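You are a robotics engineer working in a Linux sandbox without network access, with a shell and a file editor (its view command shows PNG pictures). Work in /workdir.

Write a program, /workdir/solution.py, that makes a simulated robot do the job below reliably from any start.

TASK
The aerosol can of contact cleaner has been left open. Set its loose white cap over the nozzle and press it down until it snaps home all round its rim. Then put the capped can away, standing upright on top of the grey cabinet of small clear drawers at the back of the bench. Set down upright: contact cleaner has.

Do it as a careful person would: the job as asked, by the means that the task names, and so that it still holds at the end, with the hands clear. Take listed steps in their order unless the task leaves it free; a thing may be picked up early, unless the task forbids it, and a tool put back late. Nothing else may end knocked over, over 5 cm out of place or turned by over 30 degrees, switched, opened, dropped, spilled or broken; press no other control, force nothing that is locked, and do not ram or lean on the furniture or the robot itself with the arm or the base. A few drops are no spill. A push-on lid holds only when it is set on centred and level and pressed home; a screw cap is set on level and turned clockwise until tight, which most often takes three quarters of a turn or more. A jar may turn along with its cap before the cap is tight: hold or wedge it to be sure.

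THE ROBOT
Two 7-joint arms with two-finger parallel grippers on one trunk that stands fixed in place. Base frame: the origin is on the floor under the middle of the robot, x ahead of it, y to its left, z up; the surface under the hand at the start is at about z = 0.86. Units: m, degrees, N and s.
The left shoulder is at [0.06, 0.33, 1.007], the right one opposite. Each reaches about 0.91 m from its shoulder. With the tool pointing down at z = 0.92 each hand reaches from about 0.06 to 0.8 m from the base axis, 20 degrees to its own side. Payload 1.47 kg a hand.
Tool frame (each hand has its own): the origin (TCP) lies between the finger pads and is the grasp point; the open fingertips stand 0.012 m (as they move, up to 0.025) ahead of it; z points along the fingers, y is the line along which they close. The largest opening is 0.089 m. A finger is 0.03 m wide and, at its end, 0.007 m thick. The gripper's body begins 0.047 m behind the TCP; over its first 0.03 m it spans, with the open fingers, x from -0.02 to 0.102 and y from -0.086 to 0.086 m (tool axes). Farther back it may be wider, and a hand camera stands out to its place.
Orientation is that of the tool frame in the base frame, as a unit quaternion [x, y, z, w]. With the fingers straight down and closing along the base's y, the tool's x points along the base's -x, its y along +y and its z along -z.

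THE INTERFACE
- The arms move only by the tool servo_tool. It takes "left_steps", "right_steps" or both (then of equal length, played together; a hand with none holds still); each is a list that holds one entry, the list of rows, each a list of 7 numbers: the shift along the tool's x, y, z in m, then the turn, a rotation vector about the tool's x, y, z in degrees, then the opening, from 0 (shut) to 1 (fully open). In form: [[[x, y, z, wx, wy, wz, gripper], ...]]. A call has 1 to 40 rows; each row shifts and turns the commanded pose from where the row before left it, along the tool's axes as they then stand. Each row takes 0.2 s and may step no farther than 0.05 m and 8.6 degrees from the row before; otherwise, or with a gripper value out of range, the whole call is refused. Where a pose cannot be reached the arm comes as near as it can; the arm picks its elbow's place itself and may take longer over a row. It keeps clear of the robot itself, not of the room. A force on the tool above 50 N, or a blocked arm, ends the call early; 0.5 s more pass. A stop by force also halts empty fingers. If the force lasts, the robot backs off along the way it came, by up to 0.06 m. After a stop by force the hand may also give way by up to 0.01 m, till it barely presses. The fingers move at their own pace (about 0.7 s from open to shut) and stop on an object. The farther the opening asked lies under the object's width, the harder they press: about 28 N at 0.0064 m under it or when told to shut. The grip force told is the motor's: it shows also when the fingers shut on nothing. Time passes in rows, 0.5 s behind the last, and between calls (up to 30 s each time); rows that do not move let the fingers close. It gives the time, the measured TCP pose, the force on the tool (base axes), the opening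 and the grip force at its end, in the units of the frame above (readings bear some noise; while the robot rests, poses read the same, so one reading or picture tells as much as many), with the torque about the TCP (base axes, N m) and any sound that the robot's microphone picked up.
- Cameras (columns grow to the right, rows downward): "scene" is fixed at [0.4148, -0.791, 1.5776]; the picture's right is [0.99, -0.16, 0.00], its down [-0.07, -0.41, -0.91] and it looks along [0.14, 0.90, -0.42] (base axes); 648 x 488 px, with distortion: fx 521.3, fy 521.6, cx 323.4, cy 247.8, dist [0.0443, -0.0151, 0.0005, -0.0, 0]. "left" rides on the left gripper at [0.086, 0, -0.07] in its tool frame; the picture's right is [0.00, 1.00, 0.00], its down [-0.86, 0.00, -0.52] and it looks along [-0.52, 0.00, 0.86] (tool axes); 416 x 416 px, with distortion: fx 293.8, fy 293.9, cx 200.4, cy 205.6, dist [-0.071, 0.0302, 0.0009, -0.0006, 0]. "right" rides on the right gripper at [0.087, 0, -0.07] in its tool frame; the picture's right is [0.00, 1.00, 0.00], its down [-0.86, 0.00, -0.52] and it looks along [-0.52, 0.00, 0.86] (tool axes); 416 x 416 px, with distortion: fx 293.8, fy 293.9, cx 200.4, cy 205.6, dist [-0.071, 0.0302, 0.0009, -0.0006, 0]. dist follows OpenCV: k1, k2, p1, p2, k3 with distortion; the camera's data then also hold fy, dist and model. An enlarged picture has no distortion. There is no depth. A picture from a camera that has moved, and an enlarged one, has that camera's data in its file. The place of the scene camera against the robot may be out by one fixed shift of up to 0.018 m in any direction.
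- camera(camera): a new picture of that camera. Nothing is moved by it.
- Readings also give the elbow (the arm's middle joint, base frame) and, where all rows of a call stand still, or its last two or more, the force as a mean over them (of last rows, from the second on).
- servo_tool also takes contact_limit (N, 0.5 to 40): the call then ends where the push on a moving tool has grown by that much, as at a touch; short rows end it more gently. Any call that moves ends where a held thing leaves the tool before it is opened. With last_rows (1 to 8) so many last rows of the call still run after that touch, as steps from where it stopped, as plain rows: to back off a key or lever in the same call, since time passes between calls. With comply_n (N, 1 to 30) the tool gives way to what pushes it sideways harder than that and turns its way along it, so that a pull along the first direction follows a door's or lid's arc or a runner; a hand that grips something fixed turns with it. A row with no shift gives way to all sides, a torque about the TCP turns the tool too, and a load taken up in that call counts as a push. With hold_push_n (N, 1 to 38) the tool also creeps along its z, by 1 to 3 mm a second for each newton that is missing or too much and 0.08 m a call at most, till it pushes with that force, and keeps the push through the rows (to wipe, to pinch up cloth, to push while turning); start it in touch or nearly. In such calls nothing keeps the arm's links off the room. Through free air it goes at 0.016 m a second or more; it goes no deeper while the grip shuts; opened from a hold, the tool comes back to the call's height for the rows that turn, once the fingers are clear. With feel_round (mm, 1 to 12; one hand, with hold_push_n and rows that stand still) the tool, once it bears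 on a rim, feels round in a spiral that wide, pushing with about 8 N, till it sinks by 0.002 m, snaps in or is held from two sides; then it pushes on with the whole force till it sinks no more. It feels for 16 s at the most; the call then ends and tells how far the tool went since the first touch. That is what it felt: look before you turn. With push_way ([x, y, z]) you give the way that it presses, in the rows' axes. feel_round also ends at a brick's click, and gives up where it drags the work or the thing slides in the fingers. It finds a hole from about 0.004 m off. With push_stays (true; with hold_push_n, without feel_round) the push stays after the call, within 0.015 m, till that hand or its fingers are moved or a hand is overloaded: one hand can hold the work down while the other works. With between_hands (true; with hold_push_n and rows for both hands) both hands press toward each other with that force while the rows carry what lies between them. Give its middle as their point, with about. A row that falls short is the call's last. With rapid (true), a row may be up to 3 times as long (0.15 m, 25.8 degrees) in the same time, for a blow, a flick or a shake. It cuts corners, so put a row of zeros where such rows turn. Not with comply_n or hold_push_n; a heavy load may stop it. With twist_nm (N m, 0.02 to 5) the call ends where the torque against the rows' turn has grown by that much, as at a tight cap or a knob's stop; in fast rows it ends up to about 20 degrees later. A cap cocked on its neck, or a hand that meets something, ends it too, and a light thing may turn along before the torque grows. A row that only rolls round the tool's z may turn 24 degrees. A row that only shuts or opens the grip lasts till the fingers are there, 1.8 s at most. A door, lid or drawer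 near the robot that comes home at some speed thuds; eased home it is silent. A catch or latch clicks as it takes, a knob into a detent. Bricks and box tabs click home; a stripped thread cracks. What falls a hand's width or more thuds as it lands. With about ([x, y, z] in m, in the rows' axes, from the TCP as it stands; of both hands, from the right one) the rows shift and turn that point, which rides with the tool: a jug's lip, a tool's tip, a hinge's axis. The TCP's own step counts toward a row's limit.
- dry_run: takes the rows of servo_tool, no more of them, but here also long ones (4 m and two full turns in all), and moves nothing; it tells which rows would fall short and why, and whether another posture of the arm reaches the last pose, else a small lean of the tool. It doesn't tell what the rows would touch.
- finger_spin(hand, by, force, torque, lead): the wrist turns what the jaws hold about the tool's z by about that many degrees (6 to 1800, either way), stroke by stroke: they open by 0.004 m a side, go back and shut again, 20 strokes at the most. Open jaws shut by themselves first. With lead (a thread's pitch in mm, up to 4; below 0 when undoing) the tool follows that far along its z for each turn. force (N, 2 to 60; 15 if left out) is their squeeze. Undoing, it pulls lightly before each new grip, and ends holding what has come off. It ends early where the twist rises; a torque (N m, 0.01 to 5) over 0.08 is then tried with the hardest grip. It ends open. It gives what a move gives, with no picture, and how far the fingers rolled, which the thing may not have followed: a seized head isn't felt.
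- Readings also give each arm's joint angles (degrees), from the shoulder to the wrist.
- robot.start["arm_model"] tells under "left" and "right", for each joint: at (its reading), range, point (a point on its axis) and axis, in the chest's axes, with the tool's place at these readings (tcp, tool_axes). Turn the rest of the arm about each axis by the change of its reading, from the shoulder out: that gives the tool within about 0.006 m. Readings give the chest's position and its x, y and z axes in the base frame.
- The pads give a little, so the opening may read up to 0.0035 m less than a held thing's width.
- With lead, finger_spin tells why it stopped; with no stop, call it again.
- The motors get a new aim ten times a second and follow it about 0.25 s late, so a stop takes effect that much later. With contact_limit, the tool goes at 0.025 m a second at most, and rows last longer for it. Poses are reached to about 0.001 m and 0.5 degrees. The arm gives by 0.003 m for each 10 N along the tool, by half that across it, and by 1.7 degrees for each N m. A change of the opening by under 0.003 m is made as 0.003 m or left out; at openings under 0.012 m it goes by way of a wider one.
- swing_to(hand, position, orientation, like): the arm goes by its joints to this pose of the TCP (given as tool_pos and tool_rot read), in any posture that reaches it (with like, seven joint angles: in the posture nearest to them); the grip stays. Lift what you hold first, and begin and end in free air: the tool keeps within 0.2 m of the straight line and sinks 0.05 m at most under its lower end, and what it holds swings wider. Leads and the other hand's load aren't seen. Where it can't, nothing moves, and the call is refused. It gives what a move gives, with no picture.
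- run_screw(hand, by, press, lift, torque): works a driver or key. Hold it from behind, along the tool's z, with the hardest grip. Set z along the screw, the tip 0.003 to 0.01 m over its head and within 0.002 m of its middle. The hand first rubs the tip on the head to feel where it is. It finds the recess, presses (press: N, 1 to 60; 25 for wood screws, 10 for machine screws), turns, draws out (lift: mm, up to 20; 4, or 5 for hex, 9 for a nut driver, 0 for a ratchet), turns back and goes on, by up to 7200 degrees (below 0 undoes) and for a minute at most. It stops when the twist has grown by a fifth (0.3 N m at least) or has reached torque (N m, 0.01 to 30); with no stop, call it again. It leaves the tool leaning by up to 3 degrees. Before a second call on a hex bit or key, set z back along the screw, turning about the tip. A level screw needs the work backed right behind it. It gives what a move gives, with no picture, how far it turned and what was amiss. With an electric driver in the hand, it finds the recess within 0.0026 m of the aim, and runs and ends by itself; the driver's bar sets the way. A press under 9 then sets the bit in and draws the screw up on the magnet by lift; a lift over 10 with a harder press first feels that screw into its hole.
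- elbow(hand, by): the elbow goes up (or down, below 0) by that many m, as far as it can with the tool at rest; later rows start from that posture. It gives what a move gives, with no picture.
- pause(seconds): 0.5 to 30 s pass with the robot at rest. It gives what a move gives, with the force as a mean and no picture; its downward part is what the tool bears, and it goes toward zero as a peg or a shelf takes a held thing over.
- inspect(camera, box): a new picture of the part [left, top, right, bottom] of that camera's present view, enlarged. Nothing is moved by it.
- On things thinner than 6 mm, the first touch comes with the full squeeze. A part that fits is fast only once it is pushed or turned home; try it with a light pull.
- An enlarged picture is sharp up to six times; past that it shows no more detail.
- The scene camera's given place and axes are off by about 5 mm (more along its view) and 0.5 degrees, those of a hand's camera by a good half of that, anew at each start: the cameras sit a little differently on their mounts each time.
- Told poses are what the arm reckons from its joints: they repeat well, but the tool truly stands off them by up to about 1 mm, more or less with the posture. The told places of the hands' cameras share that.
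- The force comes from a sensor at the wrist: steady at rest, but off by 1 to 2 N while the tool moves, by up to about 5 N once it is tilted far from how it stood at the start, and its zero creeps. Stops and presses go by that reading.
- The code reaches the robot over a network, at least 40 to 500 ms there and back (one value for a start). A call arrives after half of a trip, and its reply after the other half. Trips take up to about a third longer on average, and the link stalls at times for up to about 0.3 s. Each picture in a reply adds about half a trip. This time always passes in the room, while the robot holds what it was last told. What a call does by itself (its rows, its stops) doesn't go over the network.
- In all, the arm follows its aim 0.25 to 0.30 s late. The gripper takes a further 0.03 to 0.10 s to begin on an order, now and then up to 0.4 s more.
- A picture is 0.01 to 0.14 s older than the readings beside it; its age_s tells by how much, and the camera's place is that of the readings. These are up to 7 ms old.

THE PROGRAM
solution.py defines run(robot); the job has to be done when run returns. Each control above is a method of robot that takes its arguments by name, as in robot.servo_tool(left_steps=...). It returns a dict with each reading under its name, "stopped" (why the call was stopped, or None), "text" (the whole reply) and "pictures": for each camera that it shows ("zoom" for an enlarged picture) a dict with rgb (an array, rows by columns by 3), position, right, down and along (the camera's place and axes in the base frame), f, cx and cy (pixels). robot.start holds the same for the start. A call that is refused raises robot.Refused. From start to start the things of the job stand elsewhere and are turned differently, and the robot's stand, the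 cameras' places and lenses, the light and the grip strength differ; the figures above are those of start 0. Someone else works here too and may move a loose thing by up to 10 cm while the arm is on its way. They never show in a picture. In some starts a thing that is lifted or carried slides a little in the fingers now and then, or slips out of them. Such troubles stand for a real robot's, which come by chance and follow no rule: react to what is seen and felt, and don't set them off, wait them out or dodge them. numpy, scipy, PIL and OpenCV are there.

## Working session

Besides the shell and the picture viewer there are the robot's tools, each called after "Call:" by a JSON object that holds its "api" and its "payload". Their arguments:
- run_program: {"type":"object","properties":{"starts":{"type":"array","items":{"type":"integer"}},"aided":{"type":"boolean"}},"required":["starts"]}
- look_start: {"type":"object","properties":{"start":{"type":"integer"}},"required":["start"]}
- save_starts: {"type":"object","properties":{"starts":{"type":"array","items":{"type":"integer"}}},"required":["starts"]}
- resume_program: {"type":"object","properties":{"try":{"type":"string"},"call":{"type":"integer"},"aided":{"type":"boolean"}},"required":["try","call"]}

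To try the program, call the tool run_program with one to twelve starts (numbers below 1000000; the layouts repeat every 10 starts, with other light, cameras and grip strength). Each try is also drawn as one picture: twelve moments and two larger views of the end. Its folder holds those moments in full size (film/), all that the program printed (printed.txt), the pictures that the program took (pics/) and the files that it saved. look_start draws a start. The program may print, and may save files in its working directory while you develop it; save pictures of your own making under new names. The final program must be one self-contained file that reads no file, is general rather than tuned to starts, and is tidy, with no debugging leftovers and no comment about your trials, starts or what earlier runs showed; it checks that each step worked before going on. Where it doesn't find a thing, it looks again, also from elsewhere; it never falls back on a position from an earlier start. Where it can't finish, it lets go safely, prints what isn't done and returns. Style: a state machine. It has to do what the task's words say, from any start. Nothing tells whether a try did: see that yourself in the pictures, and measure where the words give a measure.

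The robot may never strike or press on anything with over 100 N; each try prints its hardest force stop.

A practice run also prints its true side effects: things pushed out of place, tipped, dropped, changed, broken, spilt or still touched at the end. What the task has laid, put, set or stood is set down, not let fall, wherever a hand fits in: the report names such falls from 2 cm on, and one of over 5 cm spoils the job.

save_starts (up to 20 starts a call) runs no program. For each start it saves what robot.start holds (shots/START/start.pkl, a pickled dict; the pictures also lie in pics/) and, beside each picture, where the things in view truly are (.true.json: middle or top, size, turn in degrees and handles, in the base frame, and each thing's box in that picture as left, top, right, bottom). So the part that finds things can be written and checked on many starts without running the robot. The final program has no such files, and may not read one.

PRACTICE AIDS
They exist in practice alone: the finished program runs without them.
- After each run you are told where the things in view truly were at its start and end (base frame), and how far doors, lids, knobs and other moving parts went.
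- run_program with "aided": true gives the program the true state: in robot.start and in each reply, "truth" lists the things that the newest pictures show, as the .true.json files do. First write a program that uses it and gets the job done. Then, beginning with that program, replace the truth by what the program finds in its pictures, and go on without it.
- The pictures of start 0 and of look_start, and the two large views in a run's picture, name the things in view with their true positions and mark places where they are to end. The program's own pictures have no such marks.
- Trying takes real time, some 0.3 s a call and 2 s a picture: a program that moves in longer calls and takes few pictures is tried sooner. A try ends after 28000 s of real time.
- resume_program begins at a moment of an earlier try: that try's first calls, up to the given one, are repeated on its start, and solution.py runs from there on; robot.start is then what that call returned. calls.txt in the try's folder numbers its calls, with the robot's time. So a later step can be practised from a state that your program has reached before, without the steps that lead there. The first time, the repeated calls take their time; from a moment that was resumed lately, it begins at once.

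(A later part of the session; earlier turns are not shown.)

```bash
cd /workdir/dev; cat mk.sh; wc -l vision.py job.py; cat vision.py
```

```text
#!/bin/bash
cd /workdir/dev
case $1 in
 final) cat vision.py job.py > ../solution.py;;
 hook) cat vision.py job.py hook.py > ../solution.py;;
 *) (cat vision.py job.py hook.py fault.py; echo "KINDS='$1'.split(',')") > ../solution.py;;
esac
python -c "import ast;ast.parse(open('../solution.py').read())"
  395 vision.py
  829 job.py
 1224 total
"""Caps the can of contact cleaner and stands it on the drawer cabinet.

Things are found by laying their outlines on the edges in the hand cameras' pictures. The job is a state machine:
survey, take_cap, seat_cap, press_cap, find_cabinet, take_can, carry_can, check_result. After a setback the hand
is emptied and the bench is surveyed anew; what has fallen over or lies out of place is stood up first.
"""
from collections import Counter, namedtuple
from contextlib import suppress

import cv2
import numpy as np
from scipy.spatial.transform import Rotation

UP = np.array([0.0, 0.0, 1.0])
BENCH_Z, STAND_Z = 0.86, 0.74
RADIUS = 0.033
CAP_HEIGHT = 0.0455
CAP_WALL = 0.0015
CAP_SEAT = 0.130
CAPPED_HEIGHT = CAP_SEAT + CAP_HEIGHT
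BAND_HEIGHT = 0.111
CABINET_LENGTH, CABINET_DEPTH, CABINET_HEIGHT = 0.388, 0.148, 0.30


class Setback(Exception):
    """A step did not work out; the job goes on from a fresh look."""


def unit(v):
    return v / np.maximum(np.linalg.norm(v, axis=-1, keepdims=True), 1e-9)


def heading(degrees):
    a = np.radians(degrees)
    return np.stack([np.cos(a), np.sin(a), np.zeros_like(a)], -1)


def bearing(v):
    return float(np.degrees(np.arctan2(v[1], v[0])))


class View:
    """One picture with its camera, ready for matching outlines."""

    BINS = 8
    MIX = np.array([[0.33, 1.0, 0.6], [0.33, 0.0, -1.2], [0.33, -1.0, 0.6]], np.float32)

    def __init__(self, camera, picture, mount, shrink=1):
        self.camera, self.mount = camera, mount
        self.eye = np.array(picture["position"], float)
        self.axes = np.array([picture[k] for k in ("right", "down", "along")], float)
        self.focal = np.array([picture["f"], picture.get("fy", picture["f"])]) / shrink
        self.centre = (np.array([picture["cx"], picture["cy"]]) + 0.5) / shrink - 0.5
        self.dist = picture.get("dist", [0.0] * 5)
        rgb = cv2.resize(picture["rgb"], None, fx=1 / shrink, fy=1 / shrink, interpolation=cv2.INTER_AREA)
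        self.rgb = cv2.GaussianBlur(rgb.astype(np.float32), (0, 0), 0.9)
        self.tones = np.log(self.rgb + 25.0) @ self.MIX
        self.clear = np.zeros(self.rgb.shape[:2], np.uint8)
        self.clear[3:-3, 3:-3] = 1
        self._edges = None

    def project(self, points, error=None):
        """Pixels of points in the base frame; error is the camera's shift and turn on its mount."""
        error = self.mount[self.camera] if error is None else error
        turn = np.eye(3) + np.cross(np.eye(3), error[3:])
        local = (points - self.eye - error[:3] @ self.axes) @ (self.axes.T @ turn)
        depth = np.maximum(local[..., 2], 1e-3)
        x, y = np.clip(local[..., 0] / depth, -2, 2), np.clip(local[..., 1] / depth, -2, 2)
        k1, k2, p1, p2, _ = self.dist
        r2 = np.minimum(x * x + y * y, 1.5)
        gain = 1 + r2 * (k1 + k2 * r2)
        u = x * gain + 2 * p1 * x * y + p2 * (r2 + 2 * x * x)
        v = y * gain + 2 * p2 * x * y + p1 * (r2 + 2 * y * y)
        return np.stack([u, v], -1) * self.focal + self.centre

    def cover(self, corners):
        """Marks what lies behind a convex body as unseen."""
        hull = cv2.convexHull(np.round(self.project(corners)).astype(np.int32))
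        cv2.fillConvexPoly(self.clear, hull, 0)

    def cells(self, pixels):
        """Rows, columns and whether the picture shows the room there."""
        height, width = self.clear.shape
        cols = np.clip(pixels[..., 0] + 0.5, 0, width - 1).astype(int)
        rows = np.clip(pixels[..., 1] + 0.5, 0, height - 1).astype(int)
        return rows, cols, self.clear[rows, cols] > 0

    def colours(self, points):
        """Log red, green and blue at these points, and whether the picture shows them."""
        rows, cols, clear = self.cells(self.project(points))
        return np.moveaxis(np.log(self.rgb[rows, cols] + 10.0), -1, 0), clear

    def teal(self, points):
        (red, green, blue), clear = self.colours(points)
        return clear & (np.minimum(green, blue + 0.1) - red > 0.2)

    def pale(self, points):
        (_, _, blue), clear = self.colours(points)
        return clear & (blue > 3.6) & ~self.orange(points)

    def orange(self, points):
        (red, green, blue), clear = self.colours(points)
        return clear & (red - blue > 0.5) & (red - green > 0.2)

    def edges(self):
        """For each direction, how surely an edge with that normal lies at or near each pixel."""
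        if self._edges is None:
            gx, gy = (cv2.Sobel(self.tones, cv2.CV_32F, *order, scale=0.125) for order in ((1, 0), (0, 1)))
            angles = np.arange(self.BINS) * np.pi / self.BINS
            slopes = [np.linalg.norm(gx * np.cos(a) + gy * np.sin(a), axis=2).astype(np.float32) for a in angles]
            maps = []
            for k, slope in enumerate(slopes):
                slope = np.maximum(slope - 1.3 * slopes[k - self.BINS // 2], 0)
                sure = cv2.dilate(slope / (slope + 0.03), np.ones((3, 3), np.uint8))
                maps.append(cv2.GaussianBlur(sure, (0, 0), 1.0))
            self._edges = np.array(maps)
        return self._edges

    def nearest_edges(self, pixels, normals, reach):
        """Offset along each normal to the likeliest edge, and that edge's strength (0 to 1)."""
        offsets = np.arange(-reach - 1.5, reach + 1.6, 0.5)
        across = normals[:, ::-1] * [1, -1]
        strips = []
        for side in (-1.5, 0.0, 1.5):
            spots = (pixels + side * across)[:, None] + offsets[:, None] * normals[:, None]
            strips.append(cv2.remap(self.tones, spots.astype(np.float32), None, cv2.INTER_LINEAR,
                                    borderMode=cv2.BORDER_REPLICATE))
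        profile = sum(strips) / 3
        slope = np.linalg.norm(profile[:, 4:] - profile[:, :-4], axis=2) / 2
        aslant = np.linalg.norm(strips[2] - strips[0], axis=2)[:, 3:-3] / 3
        before, middle, after, offsets = slope[:, :-2], slope[:, 1:-1], slope[:, 2:], offsets[3:-3]
        clean = np.maximum(middle - aslant, 0) * ((middle >= before) & (middle > after))
        strength = clean / (clean + 0.02)
        best = np.arange(len(pixels)), np.argmax(strength * np.exp(-0.5 * (offsets / reach) ** 2), 1)
        fraction = (after - before)[best] / np.maximum(2 * (2 * middle - before - after)[best], 1e-6)
        return offsets[best[1]] + 0.5 * np.clip(fraction, -0.5, 0.5), strength[best]


class Round:
    """A body of revolution. rings: (radius, height, way the end at it faces, or 0 for a painted line)."""

    def __init__(self, height, rings, walls):
        self.height, self.rings, self.walls = height, np.array(rings), np.array(walls)

    def middle(self, foot, axis):
        return foot + axis * self.height / 2

    def frame(self, foot, axis, eye):
        level = np.sum((eye - foot) * axis, -1, keepdims=True)
        outward = eye - foot - level * axis
        toward = unit(outward + 1e-6)
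        return toward, np.cross(axis, toward), np.linalg.norm(outward, axis=-1, keepdims=True), level

    def outline(self, foot, axis, eye, count):
        """Points on the edges as seen from the eye, their directions, and which of them show."""
        toward, beside, distance, level = self.frame(foot, axis, eye)
        radius, height, facing = np.repeat(self.rings, count, 0).T
        angle = np.tile((np.arange(count) + 0.5) * 2 * np.pi / count, len(self.rings))
        shows = (distance * np.cos(angle) > radius * 1.1) | ((level - height) * facing > 0)
        share = (np.arange(count // 4) + 0.5) / (count // 4)
        wall_height = np.tile((self.walls[:, 1:2] + share * np.diff(self.walls[:, 1:])).ravel(), 2)
        wall_radius = np.tile(np.repeat(self.walls[:, 0], len(share)), 2)
        wall_angle = np.arccos(np.minimum(wall_radius / distance, 1)) * np.repeat([1, -1], len(wall_height) // 2)
        shows = np.hstack([shows, distance > wall_radius * 1.3])
        on_wall = np.r_[0 * angle, 1 + 0 * wall_height][:, None]
        angle = np.hstack([np.tile(angle, (len(foot), 1)), wall_angle])[..., None]
        cos, sin = np.cos(angle), np.sin(angle)
        toward, beside, axis = toward[:, None], beside[:, None], axis[:, None]
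        points = (foot[:, None] + np.r_[height, wall_height][:, None] * axis
                  + np.r_[radius, wall_radius][:, None] * (cos * toward + sin * beside))
        return points, on_wall * axis + (1 - on_wall) * (cos * beside - sin * toward), shows


class Cabinet:
    """A box with four by four drawers; its foot is the middle of its base, its axis points to its back."""

    def __init__(self):
        front, back, end, top = -CABINET_DEPTH / 2, CABINET_DEPTH / 2, CABINET_LENGTH / 2, CABINET_HEIGHT
        lines = [((front, y, 0), (front, y, top), 0) for y in np.linspace(-end, end, 5)]
        lines += [((front, -end, z), (front, end, z), 0) for z in np.linspace(0, top, 5)[[0, 0, 1, 2, 3, 4]]]
        lines.append(((back, -end, top), (back, end, top), 0))
        for side in (-1, 1):
            y = side * end
            lines += [((front, y, top), (back, y, top), 0), ((front, y, 0), (back, y, 0), side),
                      ((back, y, 0), (back, y, top), side)]
        self.starts, self.ends, self.sides = (np.array(part, float) for part in zip(*lines))

    def middle(self, foot, axis):
        return foot

    def outline(self, foot, axis, eye, count):
        count //= 3
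        share = ((np.arange(count) + 0.5) / count)[:, None]
        local = (self.starts[:, None] + share * (self.ends - self.starts)[:, None]).reshape(-1, 3)
        along = np.repeat(unit(self.ends - self.starts), count, 0)
        frame = np.stack([axis, np.cross(UP, axis), np.broadcast_to(UP, axis.shape)], 1)
        sides = np.repeat(self.sides, count)
        beside = np.sum((eye - foot) * frame[:, 1], -1, keepdims=True)
        return foot[:, None] + local @ frame, along @ frame, (sides == 0) | (beside * sides > CABINET_LENGTH / 2)


CAN_WALLS = [(0.0321, 0.004, 0.066), (0.0321, 0.066, 0.128)]
CAP = Round(CAP_HEIGHT, [(0.0325, 0.0, -1), (0.0317, 0.0435, 1)], [(0.0323, 0.0, 0.041)])
OPEN_CAN = Round(0.1615, [(0.0318, 0.004, -1), (0.0312, 0.1281, 1), (0.0156, 0.1486, 1), (0.0127, 0.150, 1),
                          (0.008, 0.1595, 1)], CAN_WALLS)
CAN_BODY = Round(CAP_SEAT, [(0.0318, 0.004, -1)], CAN_WALLS)
CAPPED_CAN = Round(CAPPED_HEIGHT, [(0.0318, 0.004, -1), (0.0325, 0.1303, 0), (0.0317, 0.1743, 1)],
                   CAN_WALLS + [(0.0323, 0.130, 0.171)])
CABINET = Cabinet()

Sighting = namedtuple("Sighting", "shape foot axis score")


def traced(view, shape, foot, axis, count):
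    """The outline of each pose in the picture: points, pixels, unit normals and what can be seen."""
    points, directions, shows = shape.outline(foot, axis, view.eye, count)
    pixels = view.project(points)
    normals = unit((view.project(points + 0.001 * directions) - pixels)[..., ::-1] * [1, -1])
    return points, pixels, normals, shows


def rate(views, shape, feet, axes):
    """How well the pictures' edges follow the shape's outline in each of many poses."""
    scores = []
    for first in range(0, len(feet), 2000):
        part = slice(first, first + 2000)
        total, seen = 0.0, 0.0
        for view in views:
            _, pixels, normals, shows = traced(view, shape, feet[part], axes[part], 16)
            rows, cols, clear = view.cells(pixels)
            bins = np.round(np.arctan2(normals[..., 1], normals[..., 0]) * View.BINS / np.pi).astype(int) % View.BINS
            total = total + np.sum(view.edges()[bins, rows, cols] * (shows & clear), 1)
            seen = seen + np.sum(shows * np.where(clear, 1.0, 0.3), 1)
        scores.append(total / np.maximum(seen, 8))
    return np.concatenate(scores)


def freedom(shifts=(), turns=()):
    """The ways in which a fit may move a thing, each as long as the error to be expected."""
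    return np.array([np.r_[s, 0, 0, 0] for s in shifts] + [np.r_[0, 0, 0, t] for t in turns])


FLAT = freedom(0.02 * np.eye(3)[:2])


def fit(views, shape, foot, axis, ways, reaches=(5, 4, 3, 3, 2, 2), learn_above=1.0):
    """Lays the outline on the edges of all views, allowing for each camera's error on its mount.

    What a fit that scores over learn_above tells of these errors is kept.
    """
    cameras = sorted({view.camera for view in views})
    mount = views[0].mount
    spread = np.array([mount.spread[camera] for camera in cameras])
    start = np.array([mount[camera] for camera in cameras])
    free = len(ways)
    state = np.zeros(free + start.size)
    score = 0.0
    for reach in reaches:
        errors = start + np.einsum("ki,kij->kj", state[free:].reshape(-1, 6), spread)
        normal, pull = np.eye(len(state)), -state
        middle = shape.middle(foot, axis)
        support, expected = 0.0, 0.0
        for view in views:
            k = cameras.index(view.camera)
            points, _, normals, shows = (a[0] for a in traced(view, shape, foot[None], axis[None], 48))
            pixels = view.project(points, errors[k])
            use = shows & view.cells(pixels)[2]
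            expected += use.sum() + 0.3 * (shows & ~use).sum()
            if use.sum() < 5:
                continue
            points, pixels, normals = points[use], pixels[use], normals[use]
            offsets, strength = view.nearest_edges(pixels, normals, reach)
            moved = {i: view.project(points + 0.01 * (way[:3] + np.cross(way[3:], points - middle)), errors[k])
                     for i, way in enumerate(ways)}
            for i, step in enumerate(spread[k]):
                moved[free + 6 * k + i] = view.project(points, errors[k] + 0.01 * step)
            slopes = np.zeros((len(points), len(state)))
            for i, there in moved.items():
                slopes[:, i] = np.sum((there - pixels) * normals, 1) / 0.01
            weight = 0.3 * strength ** 2 / (1 + (offsets / (0.4 * reach)) ** 2)
            normal += slopes.T @ (slopes * weight[:, None])
            pull = pull + slopes.T @ (offsets * weight)
            support += np.sum(strength * np.exp(-0.5 * (offsets / 1.3) ** 2))
        step = np.linalg.solve(normal, pull)
        state = state + step
        twist = step[:free] @ ways
        turn = Rotation.from_rotvec(twist[3:])
        foot, axis = middle + twist[:3] + turn.apply(foot - middle), turn.apply(axis)
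        score = support / max(expected, 24)
    if score > learn_above:
        doubt = np.linalg.inv(normal)
        for k, camera in enumerate(cameras):
            part = slice(free + 6 * k, free + 6 * k + 6)
            mount[camera] = start[k] + state[part] @ spread[k]
            mount.spread[camera] = np.linalg.cholesky(doubt[part, part] + 0.02 * np.eye(6)).T @ spread[k]
    return Sighting(shape, foot, axis, score)


def search(views, shape, feet, axes, ways, tries=3):
    """Fits the shape at the best few of many poses; the sightings, best first."""
    scores = rate(views, shape, feet, axes)
    middles = shape.middle(feet, axes)
    found = []
    for _ in range(tries):
        best = np.argmax(scores)
        found.append(fit(views, shape, feet[best], axes[best], ways))
        scores[(np.linalg.norm(middles - middles[best], axis=1) < 0.012) & (axes @ axes[best] > 0.9)] = -1
    return sorted(found, key=lambda sighting: -sighting.score)


def lattice(*ranges):
    return np.stack(np.meshgrid(*ranges, indexing="ij"), -1).reshape(-1, len(ranges))


def find_standing(views, shape, centre, span, step, tries=2):
    """The shape upright at the height of centre, within span (x, y) of it."""
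    feet = centre + lattice(*(np.arange(-s, s + step / 2, step) for s in span), [0.0])
    return search(views, shape, feet, np.tile(UP, (len(feet), 1)), FLAT, tries)


def find_lying(views, shape, middles, axes, tries=3):
    """The shape on its side, at or near one of these poses."""
    ways = freedom(np.diag([0.02, 0.02, 0.002]), [0.2 * UP])
    return search(views, shape, middles - axes * shape.height / 2, axes, ways, tries)


def find_held_cap(view, tcp, lowest, highest):
    """The upright cap on the fingers' axis, its rim between two heights over the TCP."""
    feet = tcp + lattice([-0.002, 0.0, 0.002], [-0.002, 0.0, 0.002], np.arange(lowest, highest, 0.001))
    return search([view], CAP, feet, np.tile(UP, (len(feet), 1)), freedom(np.diag([0.001, 0.001, 0.01])), 1)[0]


def find_perched_cap(views, can):
    """The cap on top of the standing can, however it leans."""
    poses = lattice(np.radians([0, 10, 20, 30, 40]), np.arange(0, 360, 20), np.arange(0, 0.033, 0.008),
                    [0.143, 0.150, 0.157])
    lean, toward = poses[:, :1], heading(poses[:, 1])
    axes = np.sin(lean) * toward + np.cos(lean) * UP
    middles = can.foot + poses[:, 2:3] * toward + poses[:, 3:] * UP
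    return search(views, CAP, middles - axes * CAP_HEIGHT / 2, axes, freedom(0.005 * np.eye(3), 0.15 * np.eye(3)[:2]))[0]


def bench_coloured(views, thing):
    """Whether the inside of an outline shows the bench, as that of a round shadow does."""
    middle, votes = thing.shape.middle(thing.foot, thing.axis), []
    for view in views:
        rim = thing.shape.outline(thing.foot[None], thing.axis[None], view.eye, 16)[0][0]
        inside = np.vstack([middle + share * (rim - middle) for share in (0.3, 0.7)])
        votes += list(view.orange(inside)[view.colours(inside)[1]])
    return sum(votes) > 0.5 * len(votes)


def mouth_evidence(view, cap):
    """How clearly the edge of the inner floor shows through that end of the cap which faces the camera."""
    middle = CAP.middle(cap.foot, cap.axis)
    outward = cap.axis * np.sign((view.eye - middle) @ cap.axis)
    toward, beside, _, _ = CAP.frame(middle, outward, view.eye)
    angles = np.linspace(0, 2 * np.pi, 72, endpoint=False)[:, None]
    spokes = np.cos(angles) * toward + np.sin(angles) * beside
    floor = middle - (CAP_HEIGHT / 2 - CAP_WALL) * outward + (RADIUS - 2 * CAP_WALL) * spokes
    rays = view.eye - floor
    at_mouth = floor + rays * ((CAP_HEIGHT - CAP_WALL) / (rays @ outward))[:, None]
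    pixels = view.project(floor)
    normals = unit((view.project(floor + 0.001 * np.cross(outward, spokes)) - pixels)[:, ::-1] * [1, -1])
    shows = view.cells(pixels)[2] & (np.linalg.norm(at_mouth - middle - CAP_HEIGHT / 2 * outward, axis=1) < 0.026)
    if shows.sum() < 8:
        raise Setback("the cap's end is not in view")
    offsets, strength = view.nearest_edges(pixels[shows], normals[shows], 3)
    return float(np.mean(strength * np.exp(-0.5 * (offsets - np.median(offsets)) ** 2)))


def cylinder(foot, height, radius):
    ring = foot + radius * heading(np.arange(0, 360, 15))
    return np.vstack([ring, ring + height * UP])


def find_drawers(views):
    poses = lattice(np.arange(0.6, 1.0, 0.008), np.arange(-0.4, 0.4, 0.008), [BENCH_Z], np.arange(-12, 13, 3))
    return search(views, CABINET, poses[:, :3], heading(poses[:, 3]), freedom(np.diag([0.02, 0.02, 0.002]), [0.1 * UP]))[0]


class Mounts(dict):
    """Each camera's estimated shift (m) and turn (rad) on its mount, and how far off they may be."""

    def __init__(self):
        super().__init__({camera: np.zeros(6) for camera in ("left", "right", "scene")})
        hand = np.diag(np.repeat([0.0025, 0.004], 3))
        self.spread = {"left": hand, "right": hand, "scene": np.diag(np.repeat([0.012, 0.009], 3))}


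def cover_fingers(view, position, rotation, width):
    for side in (-1, 1):
        corners = [(x, side * (width / 2 + y), z) for x in (-0.018, 0.018)
                   for y, z in ((-0.001, 0.024), (0.010, 0.024), (-0.001, -0.04), (0.04, -0.04))]
        view.cover(position + np.array(corners) @ rotation.T)
```

```bash
cd /workdir/dev; sed -n 1,430p job.py
```

```text
def tool_axes(pitch, yaw):
    """Fingers straight down, then pitched toward the bearing yaw; the camera is on the side away from it."""
    return Rotation.from_euler("ZY", [yaw, -pitch], degrees=True).as_matrix() @ np.diag([-1.0, 1.0, -1.0])


DOWN = tool_axes(0, 0)


def level_way(rotation):
    """The level direction in which the fingers point."""
    return unit(at_height(rotation[:, 2], 0.0))


def is_level(rotation):
    return rotation[2, 2] > -0.3


def wrapped(degrees):
    return (degrees + 180.0) % 360.0 - 180.0


def at_height(point, z):
    return np.array([point[0], point[1], z])


def apart(a, b):
    return float(np.linalg.norm((a - b)[:2]))


def from_line(points, start, end):
    """The level distance of each point from the line between start and end."""
    return np.linalg.norm(points[:, None, :2] - np.linspace(start, end, 12)[:, :2], axis=2).min(1)


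class Arm:
    """One arm with its gripper and camera. It keeps track of the commanded pose, which rows start from."""

    FULL_WIDTH = 0.089

    def __init__(self, robot, hand, mounts):
        self.robot, self.hand, self.mounts = robot, hand, mounts
        self.mirror = 1 if hand == "right" else -1
        self.shoulder = np.array([0.06, -0.33 * self.mirror, 1.007])
        self.readings = dict(robot.start)
        self.sounds = ""
        self.opening = 1.0
        self.loaded = False
        self.aim = self.pose()

    def read(self, name):
        return self.readings[f"{self.hand}_{name}"]

    def pose(self):
        return np.array(self.read("tool_pos")), Rotation.from_quat(self.read("tool_rot")).as_matrix()

    def push(self):
        """The upward force on the tool."""
        return self.read("ft_force")[2]

    def overhead(self, goal, pitch, yaw):
        """A pose with the fingers down, and a posture for it with the elbow up."""
        goal, rotation = np.array(goal, float), tool_axes(pitch, yaw)
        wrist = goal - 0.25 * rotation[:, 2] - self.shoulder
        toward, distance = self.mirror * bearing(wrist), np.linalg.norm(wrist[:2])
        lean, bend = 200 * distance + 70 * wrist[2] - 120, 280 - 200 * distance - 270 * wrist[2]
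        roll = np.clip(wrapped(toward - 180 - self.mirror * yaw), -165, 165)
        return goal, rotation, [toward, lean, 0, bend, 0, 100, roll]

    def from_the_side(self, goal, slope, veer=0.0):
        """A pose with the fingers sloping down from level and the camera on top, and a posture for it."""
        reach = at_height(goal - self.shoulder, 0.0)
        inward = np.interp(np.linalg.norm(reach), [0.3, 0.5, 0.65], [65, 50, 25]) + veer
        toward = bearing(reach) + self.mirror * inward
        posture = [self.mirror * bearing(reach - 0.33 * heading(toward)), 0, 0, 140, 80, 85, -135]
        return goal, tool_axes(slope - 90, toward + 180), posture

    def yaw_at(self, point, roll):
        """The hand's yaw over a point, with the wrist rolled this far from its stop."""
        return bearing(point - self.shoulder) - self.mirror * roll

    def within_reach(self, goal, rotation=DOWN):
        """The goal, drawn toward the shoulder as far as the arm's length requires."""
        wrist = goal - 0.27 * rotation[:, 2] - self.shoulder
        excess = np.linalg.norm(wrist[:2]) - np.sqrt(0.705 ** 2 - wrist[2] ** 2)
        return goal - max(excess, 0.0) * unit(at_height(wrist, 0.0))

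    def call(self, control, **arguments):
        try:
            reply = getattr(self.robot, control)(**arguments)
        except self.robot.Refused as refusal:
            raise Setback(f"{control} was refused: {refusal}") from refusal
        self.readings.update(reply)
        self.sounds += "".join(line for line in reply["text"].splitlines() if line.startswith("heard"))
        return reply

    def holds(self):
        return self.read("grip_force") > 3.0 and self.read("width") > max(self.opening * self.FULL_WIDTH + 0.001, 0.035)

    def check_load(self):
        if self.loaded and not self.holds():
            self.loaded = False
            self.aim = self.pose()
            raise Setback("the held thing slipped out of the fingers")

    def check_arrival(self):
        position, rotation = self.pose()
        turned = Rotation.from_matrix(rotation.T @ self.aim[1]).magnitude()
        if np.linalg.norm(position - self.aim[0]) > 0.005 or turned > np.radians(3):
            self.aim = position, rotation
            raise Setback("the arm fell short of a pose")

    def rows(self, way, step, turn):
        """Rows that go straight through each pose of the way in turn."""
        position, rotation = self.aim
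        rows = []
        for goal, goal_rotation in way:
            spin = Rotation.from_matrix(rotation.T @ goal_rotation).as_rotvec(degrees=True)
            count = int(np.ceil(max(1, np.linalg.norm(goal - position) / step, np.linalg.norm(spin) / turn)))
            for _ in range(count):
                rows.append([*(rotation.T @ (goal - position) / count).tolist(), *(spin / count).tolist(), self.opening])
                rotation = rotation @ Rotation.from_rotvec(spin / count, degrees=True).as_matrix()
            position = goal
        return rows

    def reaches(self, *way):
        rows = self.rows(way, 0.1, 20.0)
        return "every row is in reach" in self.call("dry_run", **{f"{self.hand}_steps": [rows]})["text"]

    def follow(self, *way, step=0.045, touch=None, pressing=False):
        """Goes through some poses. With touch (N), it ends at a contact and tells whether there was one."""
        rows = self.rows(way, 0.005 if touch else step, 8.0)
        options = {"contact_limit": touch} if touch else {}
        for first in range(0, len(rows), 40):
            stopped = self.call("servo_tool", **{f"{self.hand}_steps": [rows[first:first + 40]]}, **options)["stopped"]
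            self.check_load()
            if stopped and touch:
                self.aim = self.pose()[0], way[-1][1]
                return True
            if stopped:
                self.aim = self.pose()
                raise Setback(stopped)
        self.aim = way[-1]
        if not pressing:
            self.check_arrival()
        return False

    def move(self, goal, rotation=None, **options):
        return self.follow((goal, self.aim[1] if rotation is None else rotation), **options)

    def shift(self, by, **options):
        return self.move(self.aim[0] + by, **options)

    def raised(self, z):
        """The present pose, at this height or above."""
        position, rotation = self.aim
        return self.within_reach(at_height(position, max(position[2], z)), rotation), rotation

    def swing(self, goal, rotation, posture):
        """Goes by the joints to a pose in free air, in the posture nearest to the given one."""
        self.call("swing_to", hand=self.hand, position=goal.tolist(), like=list(map(float, posture)),
                  orientation=Rotation.from_matrix(rotation).as_quat().tolist())
        self.aim = goal, rotation
        self.check_load()
        self.check_arrival()

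    def park(self):
        """Out of the other arm's way, with the camera on the bench."""
        self.swing(*self.overhead((0.22, -0.40 * self.mirror, 1.24), 15, 68 * self.mirror))

    def grip(self, opening):
        self.opening, self.loaded = opening, False
        self.call("servo_tool", **{f"{self.hand}_steps": [[[0, 0, 0, 0, 0, 0, opening]] * 3]})

    def take(self, opening):
        self.grip(opening)
        if not self.holds():
            raise Setback("the fingers closed on nothing")
        self.loaded = True

    def look(self, shrink=1):
        self.call("camera", camera=self.hand)
        return self.last_view(shrink)

    def last_view(self, shrink):
        view = View(self.hand, self.readings["pictures"][self.hand], self.mounts, shrink)
        cover_fingers(view, *self.pose(), self.read("width"))
        return view


BENCH_AREA = (0.42, 0.0, BENCH_Z), (0.30, 0.56)
STAND_AREA = (0.02, 0.0, STAND_Z), (0.10, 0.24)
STAND_LOOKOUTS = [((0.13, -0.08, 1.15), -15, 10), ((0.13, 0.05, 1.12), -15, 20)]
BENCH_LOOKOUTS = [((0.29, -0.08, 1.31), -8, 10), ((0.45, -0.08, 1.22), -5, 0), ((0.26, -0.33, 1.27), -10, 0),
                  ((0.26, 0.31, 1.27), -10, 0), ((0.42, 0.22, 1.22), 0, 0)]
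CABINET_LOOKOUTS = [((0.45, -0.02, 1.31), 35, 0), ((0.42, -0.16, 1.32), 38, 10), ((0.38, -0.30, 1.28), 40, 10)]
TRAVEL_Z = BENCH_Z + 0.28
OVER_CAN_Z = BENCH_Z + 0.225
CAP_GRASP, CAN_GRASP = 0.028, 0.095
CAP_OPENING = 0.66
CAN_SLOPE = 5
CROOKED = 8
CAP_TURN = 15, 28
PRESS_FORCE = 22
MOST_SURVEYS, MOST_LIKE_SETBACKS = 30, 5

SURE = {CAP: 0.50, OPEN_CAN: 0.46, CAPPED_CAN: 0.46, CAN_BODY: 0.50, CABINET: 0.38}
SURE_CLOSE_UP = 0.38
SURE_PERCHED = 0.55
SURE_IN_HAND = 0.33
SURE_HALF_HIDDEN = 0.26
SURE_OF_MOUTH = 0.28


def surest(sightings):
    best = max(sightings, key=lambda sighting: sighting.score - SURE[sighting.shape], default=None)
    return best if best and best.score > SURE[best.shape] else None


def stands(thing):
    return abs(thing.axis[2]) > 0.5


def lean(thing):
    return float(np.degrees(np.arccos(min(thing.axis[2], 1.0))))


def reversed_ends(thing):
    return thing._replace(foot=thing.foot + thing.shape.height * thing.axis, axis=-thing.axis)


class Survey:
    """A level area, given by its middle and its half sides, as some views show it."""

    def __init__(self, views, middle, span):
        self.views, self.middle, self.span = views, np.array(middle), span

    def standing(self, shape):
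        return find_standing(self.views, shape, self.middle, self.span, 0.006, 4)

    def lying_poses(self, colour, turn):
        """Points on the axis of a thing on its side, where its top shows this colour, with every bearing."""
        spots = self.middle + lattice(*(np.arange(-s, s, 0.005) for s in self.span), [RADIUS])
        spots = spots[np.any([colour(view, spots + RADIUS * UP) for view in self.views], 0)]
        axes = heading(np.arange(0, 360, turn))
        return np.repeat(spots, len(axes), 0), np.tile(axes, (len(spots), 1))

    def can(self):
        """The can, open or capped; with a cap sitting crooked on it, its body alone."""
        body = surest(self.standing(CAN_BODY))
        cap = body and find_perched_cap(self.views, body)
        if cap and cap.score > SURE_PERCHED and lean(cap) > CROOKED:
            return body
        shapes = OPEN_CAN, CAPPED_CAN
        can = surest([self.standing(shape)[0] for shape in shapes])
        bands, axes = self.lying_poses(View.teal, 6)
        if can or not len(axes):
            return can
        feet = bands - BAND_HEIGHT * axes
        return surest([find_lying(self.views, shape, shape.middle(feet, axes), axes)[0] for shape in shapes])

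    def cap(self):
        sightings = self.standing(CAP)
        middles, axes = self.lying_poses(View.pale, 24)
        if sightings[0].score < SURE[CAP] + 0.2 and len(axes):
            sightings += find_lying(self.views, CAP, middles, axes, 6)
        return surest([seen for seen in sightings if not bench_coloured(self.views, seen)])

    def clearance(self, start, end, lifted=None):
        """How far a line on the bench is from the nearest spot that is not bare, once a thing has been lifted."""
        spots = at_height(start, BENCH_Z) + lattice(*[np.arange(-0.3, 0.3, 0.01)] * 2, [0.0])
        taken = spots[~np.any([view.orange(spots) for view in self.views], 0)]
        if lifted:
            taken = taken[from_line(taken, lifted.foot, reversed_ends(lifted).foot) > 0.065]
        return from_line(taken, start, end).min(initial=0.3)


class Job:
    """The state machine: each state does one step, checks it and returns the next state."""

    def __init__(self, robot):
        mounts = Mounts()
        self.right, self.left = Arm(robot, "right", mounts), Arm(robot, "left", mounts)
        self.arm, self.watcher = self.left, self.right
        self.can = self.cap = self.cabinet = None
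        self.bench = None
        self.rest = None
        self.can_moved = self.cap_home = self.put_away = False

    def run(self):
        state, surveys, setbacks = self.survey, 0, Counter()
        while state:
            if state == self.survey:
                surveys += 1
                if surveys > MOST_SURVEYS or max(setbacks.values(), default=0) >= MOST_LIKE_SETBACKS:
                    break
            try:
                state = state()
            except Setback as setback:
                report = f"{state.__name__}: {setback}"
                print(report)
                setbacks[report] += 1
                state = self.put_back if self.arm.loaded else self.stand_back
        if not self.cap_home:
            print("Not done: the cap is not pressed home on the can.")
        if not self.put_away:
            print("Not done: the can does not stand on the cabinet.")

    def use(self, arm):
        """Makes this the working arm, and parks the other one."""
        if arm is not self.arm:
            self.arm.park()
            self.arm, self.watcher = arm, self.arm
        return arm

    def use_nearer_arm(self, point):
        return self.use(self.left if point[1] > 0.08 else self.right)

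    # ---- finding things

    def survey(self):
        """Finds the can and the cap on the bench, from one lookout after another, and picks the next step."""
        missing = "can"
        for lookout in BENCH_LOOKOUTS:
            arm = self.use_nearer_arm(lookout[0])
            arm.swing(*arm.overhead(*lookout))
            bench = Survey([arm.look(), self.watcher.look()], *BENCH_AREA)
            if lookout is BENCH_LOOKOUTS[0]:
                self.bench = bench
            if missing == "can":
                self.can, self.cap = bench.can(), None
                if not self.can:
                    continue
                self.cap_home &= stands(self.can) and self.can.shape is CAPPED_CAN and "pop" not in self.right.sounds
                if not stands(self.can):
                    return self.stand_can_up
                if self.can.shape is CAN_BODY:
                    return self.lift_crooked_cap
                if self.can.shape is CAPPED_CAN:
                    return self.step_for_capped_can()
            missing = "cap"
            for view in bench.views:
                view.cover(cylinder(self.can.foot, 0.155, RADIUS + 0.003))
            self.cap = bench.cap()
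            if self.cap:
                return self.step_for_loose_cap()
        if missing == "cap":
            return self.search_stand
        if self.cabinet:
            return self.visit_cabinet
        raise Setback("the can is nowhere to be seen")

    def out_of_reach(self, thing):
        return apart(thing.foot, self.right.within_reach(at_height(thing.foot, TRAVEL_Z))) > 0

    def step_for_capped_can(self):
        if self.out_of_reach(self.can):
            return self.move_can
        if not self.cap_home:
            return self.press_cap
        return self.take_can if self.cabinet else self.find_cabinet

    def step_for_loose_cap(self):
        if self.out_of_reach(self.can):
            return self.move_can
        if not stands(self.cap):
            return self.stand_cap_up
        return self.move_cap if self.out_of_reach(self.cap) else self.take_cap

    @staticmethod
    def spot_nearby(view, thing):
        seen = find_standing([view], thing.shape, thing.foot, (0.12, 0.12), 0.003, 3)[0]
        return seen if seen.score > SURE[thing.shape] - 0.05 else None

    def look_over(self, thing, *yaws):
        """Measures a standing thing from above, and follows it if it has been moved.

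        The two views are turned against each other, so they also tell how the camera sits on its mount.
        """
        arm = self.arm
        for _ in range(3):
            views, places = [], []
            for yaw in yaws:
                arm.swing(*arm.overhead(arm.within_reach(at_height(thing.foot, TRAVEL_Z)), 0, yaw))
                views.append(arm.look())
                thing = self.spot_nearby(views[-1], thing)
                if not thing:
                    raise Setback("it is not where it was seen")
                places.append(thing.foot)
            if apart(*places) < 0.014:
                reaches = 14, 10, 8, 6, 4, 3, 2, 2
                seen = fit(views, thing.shape, np.mean(places, 0), UP, FLAT, reaches, SURE[thing.shape] + 0.05)
                if seen.score > SURE[thing.shape] - 0.05:
                    return seen, views
        raise Setback("the views of it do not agree")

    def look_closely(self, thing):
        """A last look before the fingers close in."""
        seen = find_standing([self.arm.look()], thing.shape, thing.foot, (0.012, 0.012), 0.0015, 3)[0]
        if seen.score < SURE_CLOSE_UP or apart(seen.foot, thing.foot) > 0.008:
            raise Setback("it has been moved")
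        return seen

    def measure_can(self):
        arm = self.use(self.right)
        self.can, views = self.look_over(self.can, arm.yaw_at(self.can.foot, 160), arm.yaw_at(self.can.foot, 50))
        return views

    def find_cabinet(self):
        arm, views = self.use(self.right), []
        for lookout in CABINET_LOOKOUTS:
            arm.swing(*arm.overhead(*lookout))
            views.append(arm.look())
            self.cabinet = surest([find_drawers(views[-2:])]) if len(views) > 1 else None
            if self.cabinet:
                return self.survey
        raise Setback("the cabinet is nowhere to be seen")

    # ---- capping

    def room_for_hand(self, yaw, front=0.125):
        """The gap between the can and the gripper's body when that stands over the cap."""
        x, y, _ = (self.can.foot - CAP.middle(self.cap.foot, self.cap.axis)) @ tool_axes(0, yaw)
        return np.hypot(max(x - front, -0.065 - x, 0), max(abs(y) - 0.086, 0)) - RADIUS

    def roomiest_roll(self, front=0.125):
        """The least roll of the wrist that leaves the hand room over the cap, or else the best there is."""
        return max(range(50, 300, 30),
                   key=lambda roll: min(self.room_for_hand(self.arm.yaw_at(self.cap.foot, roll), front), 0.02))
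```

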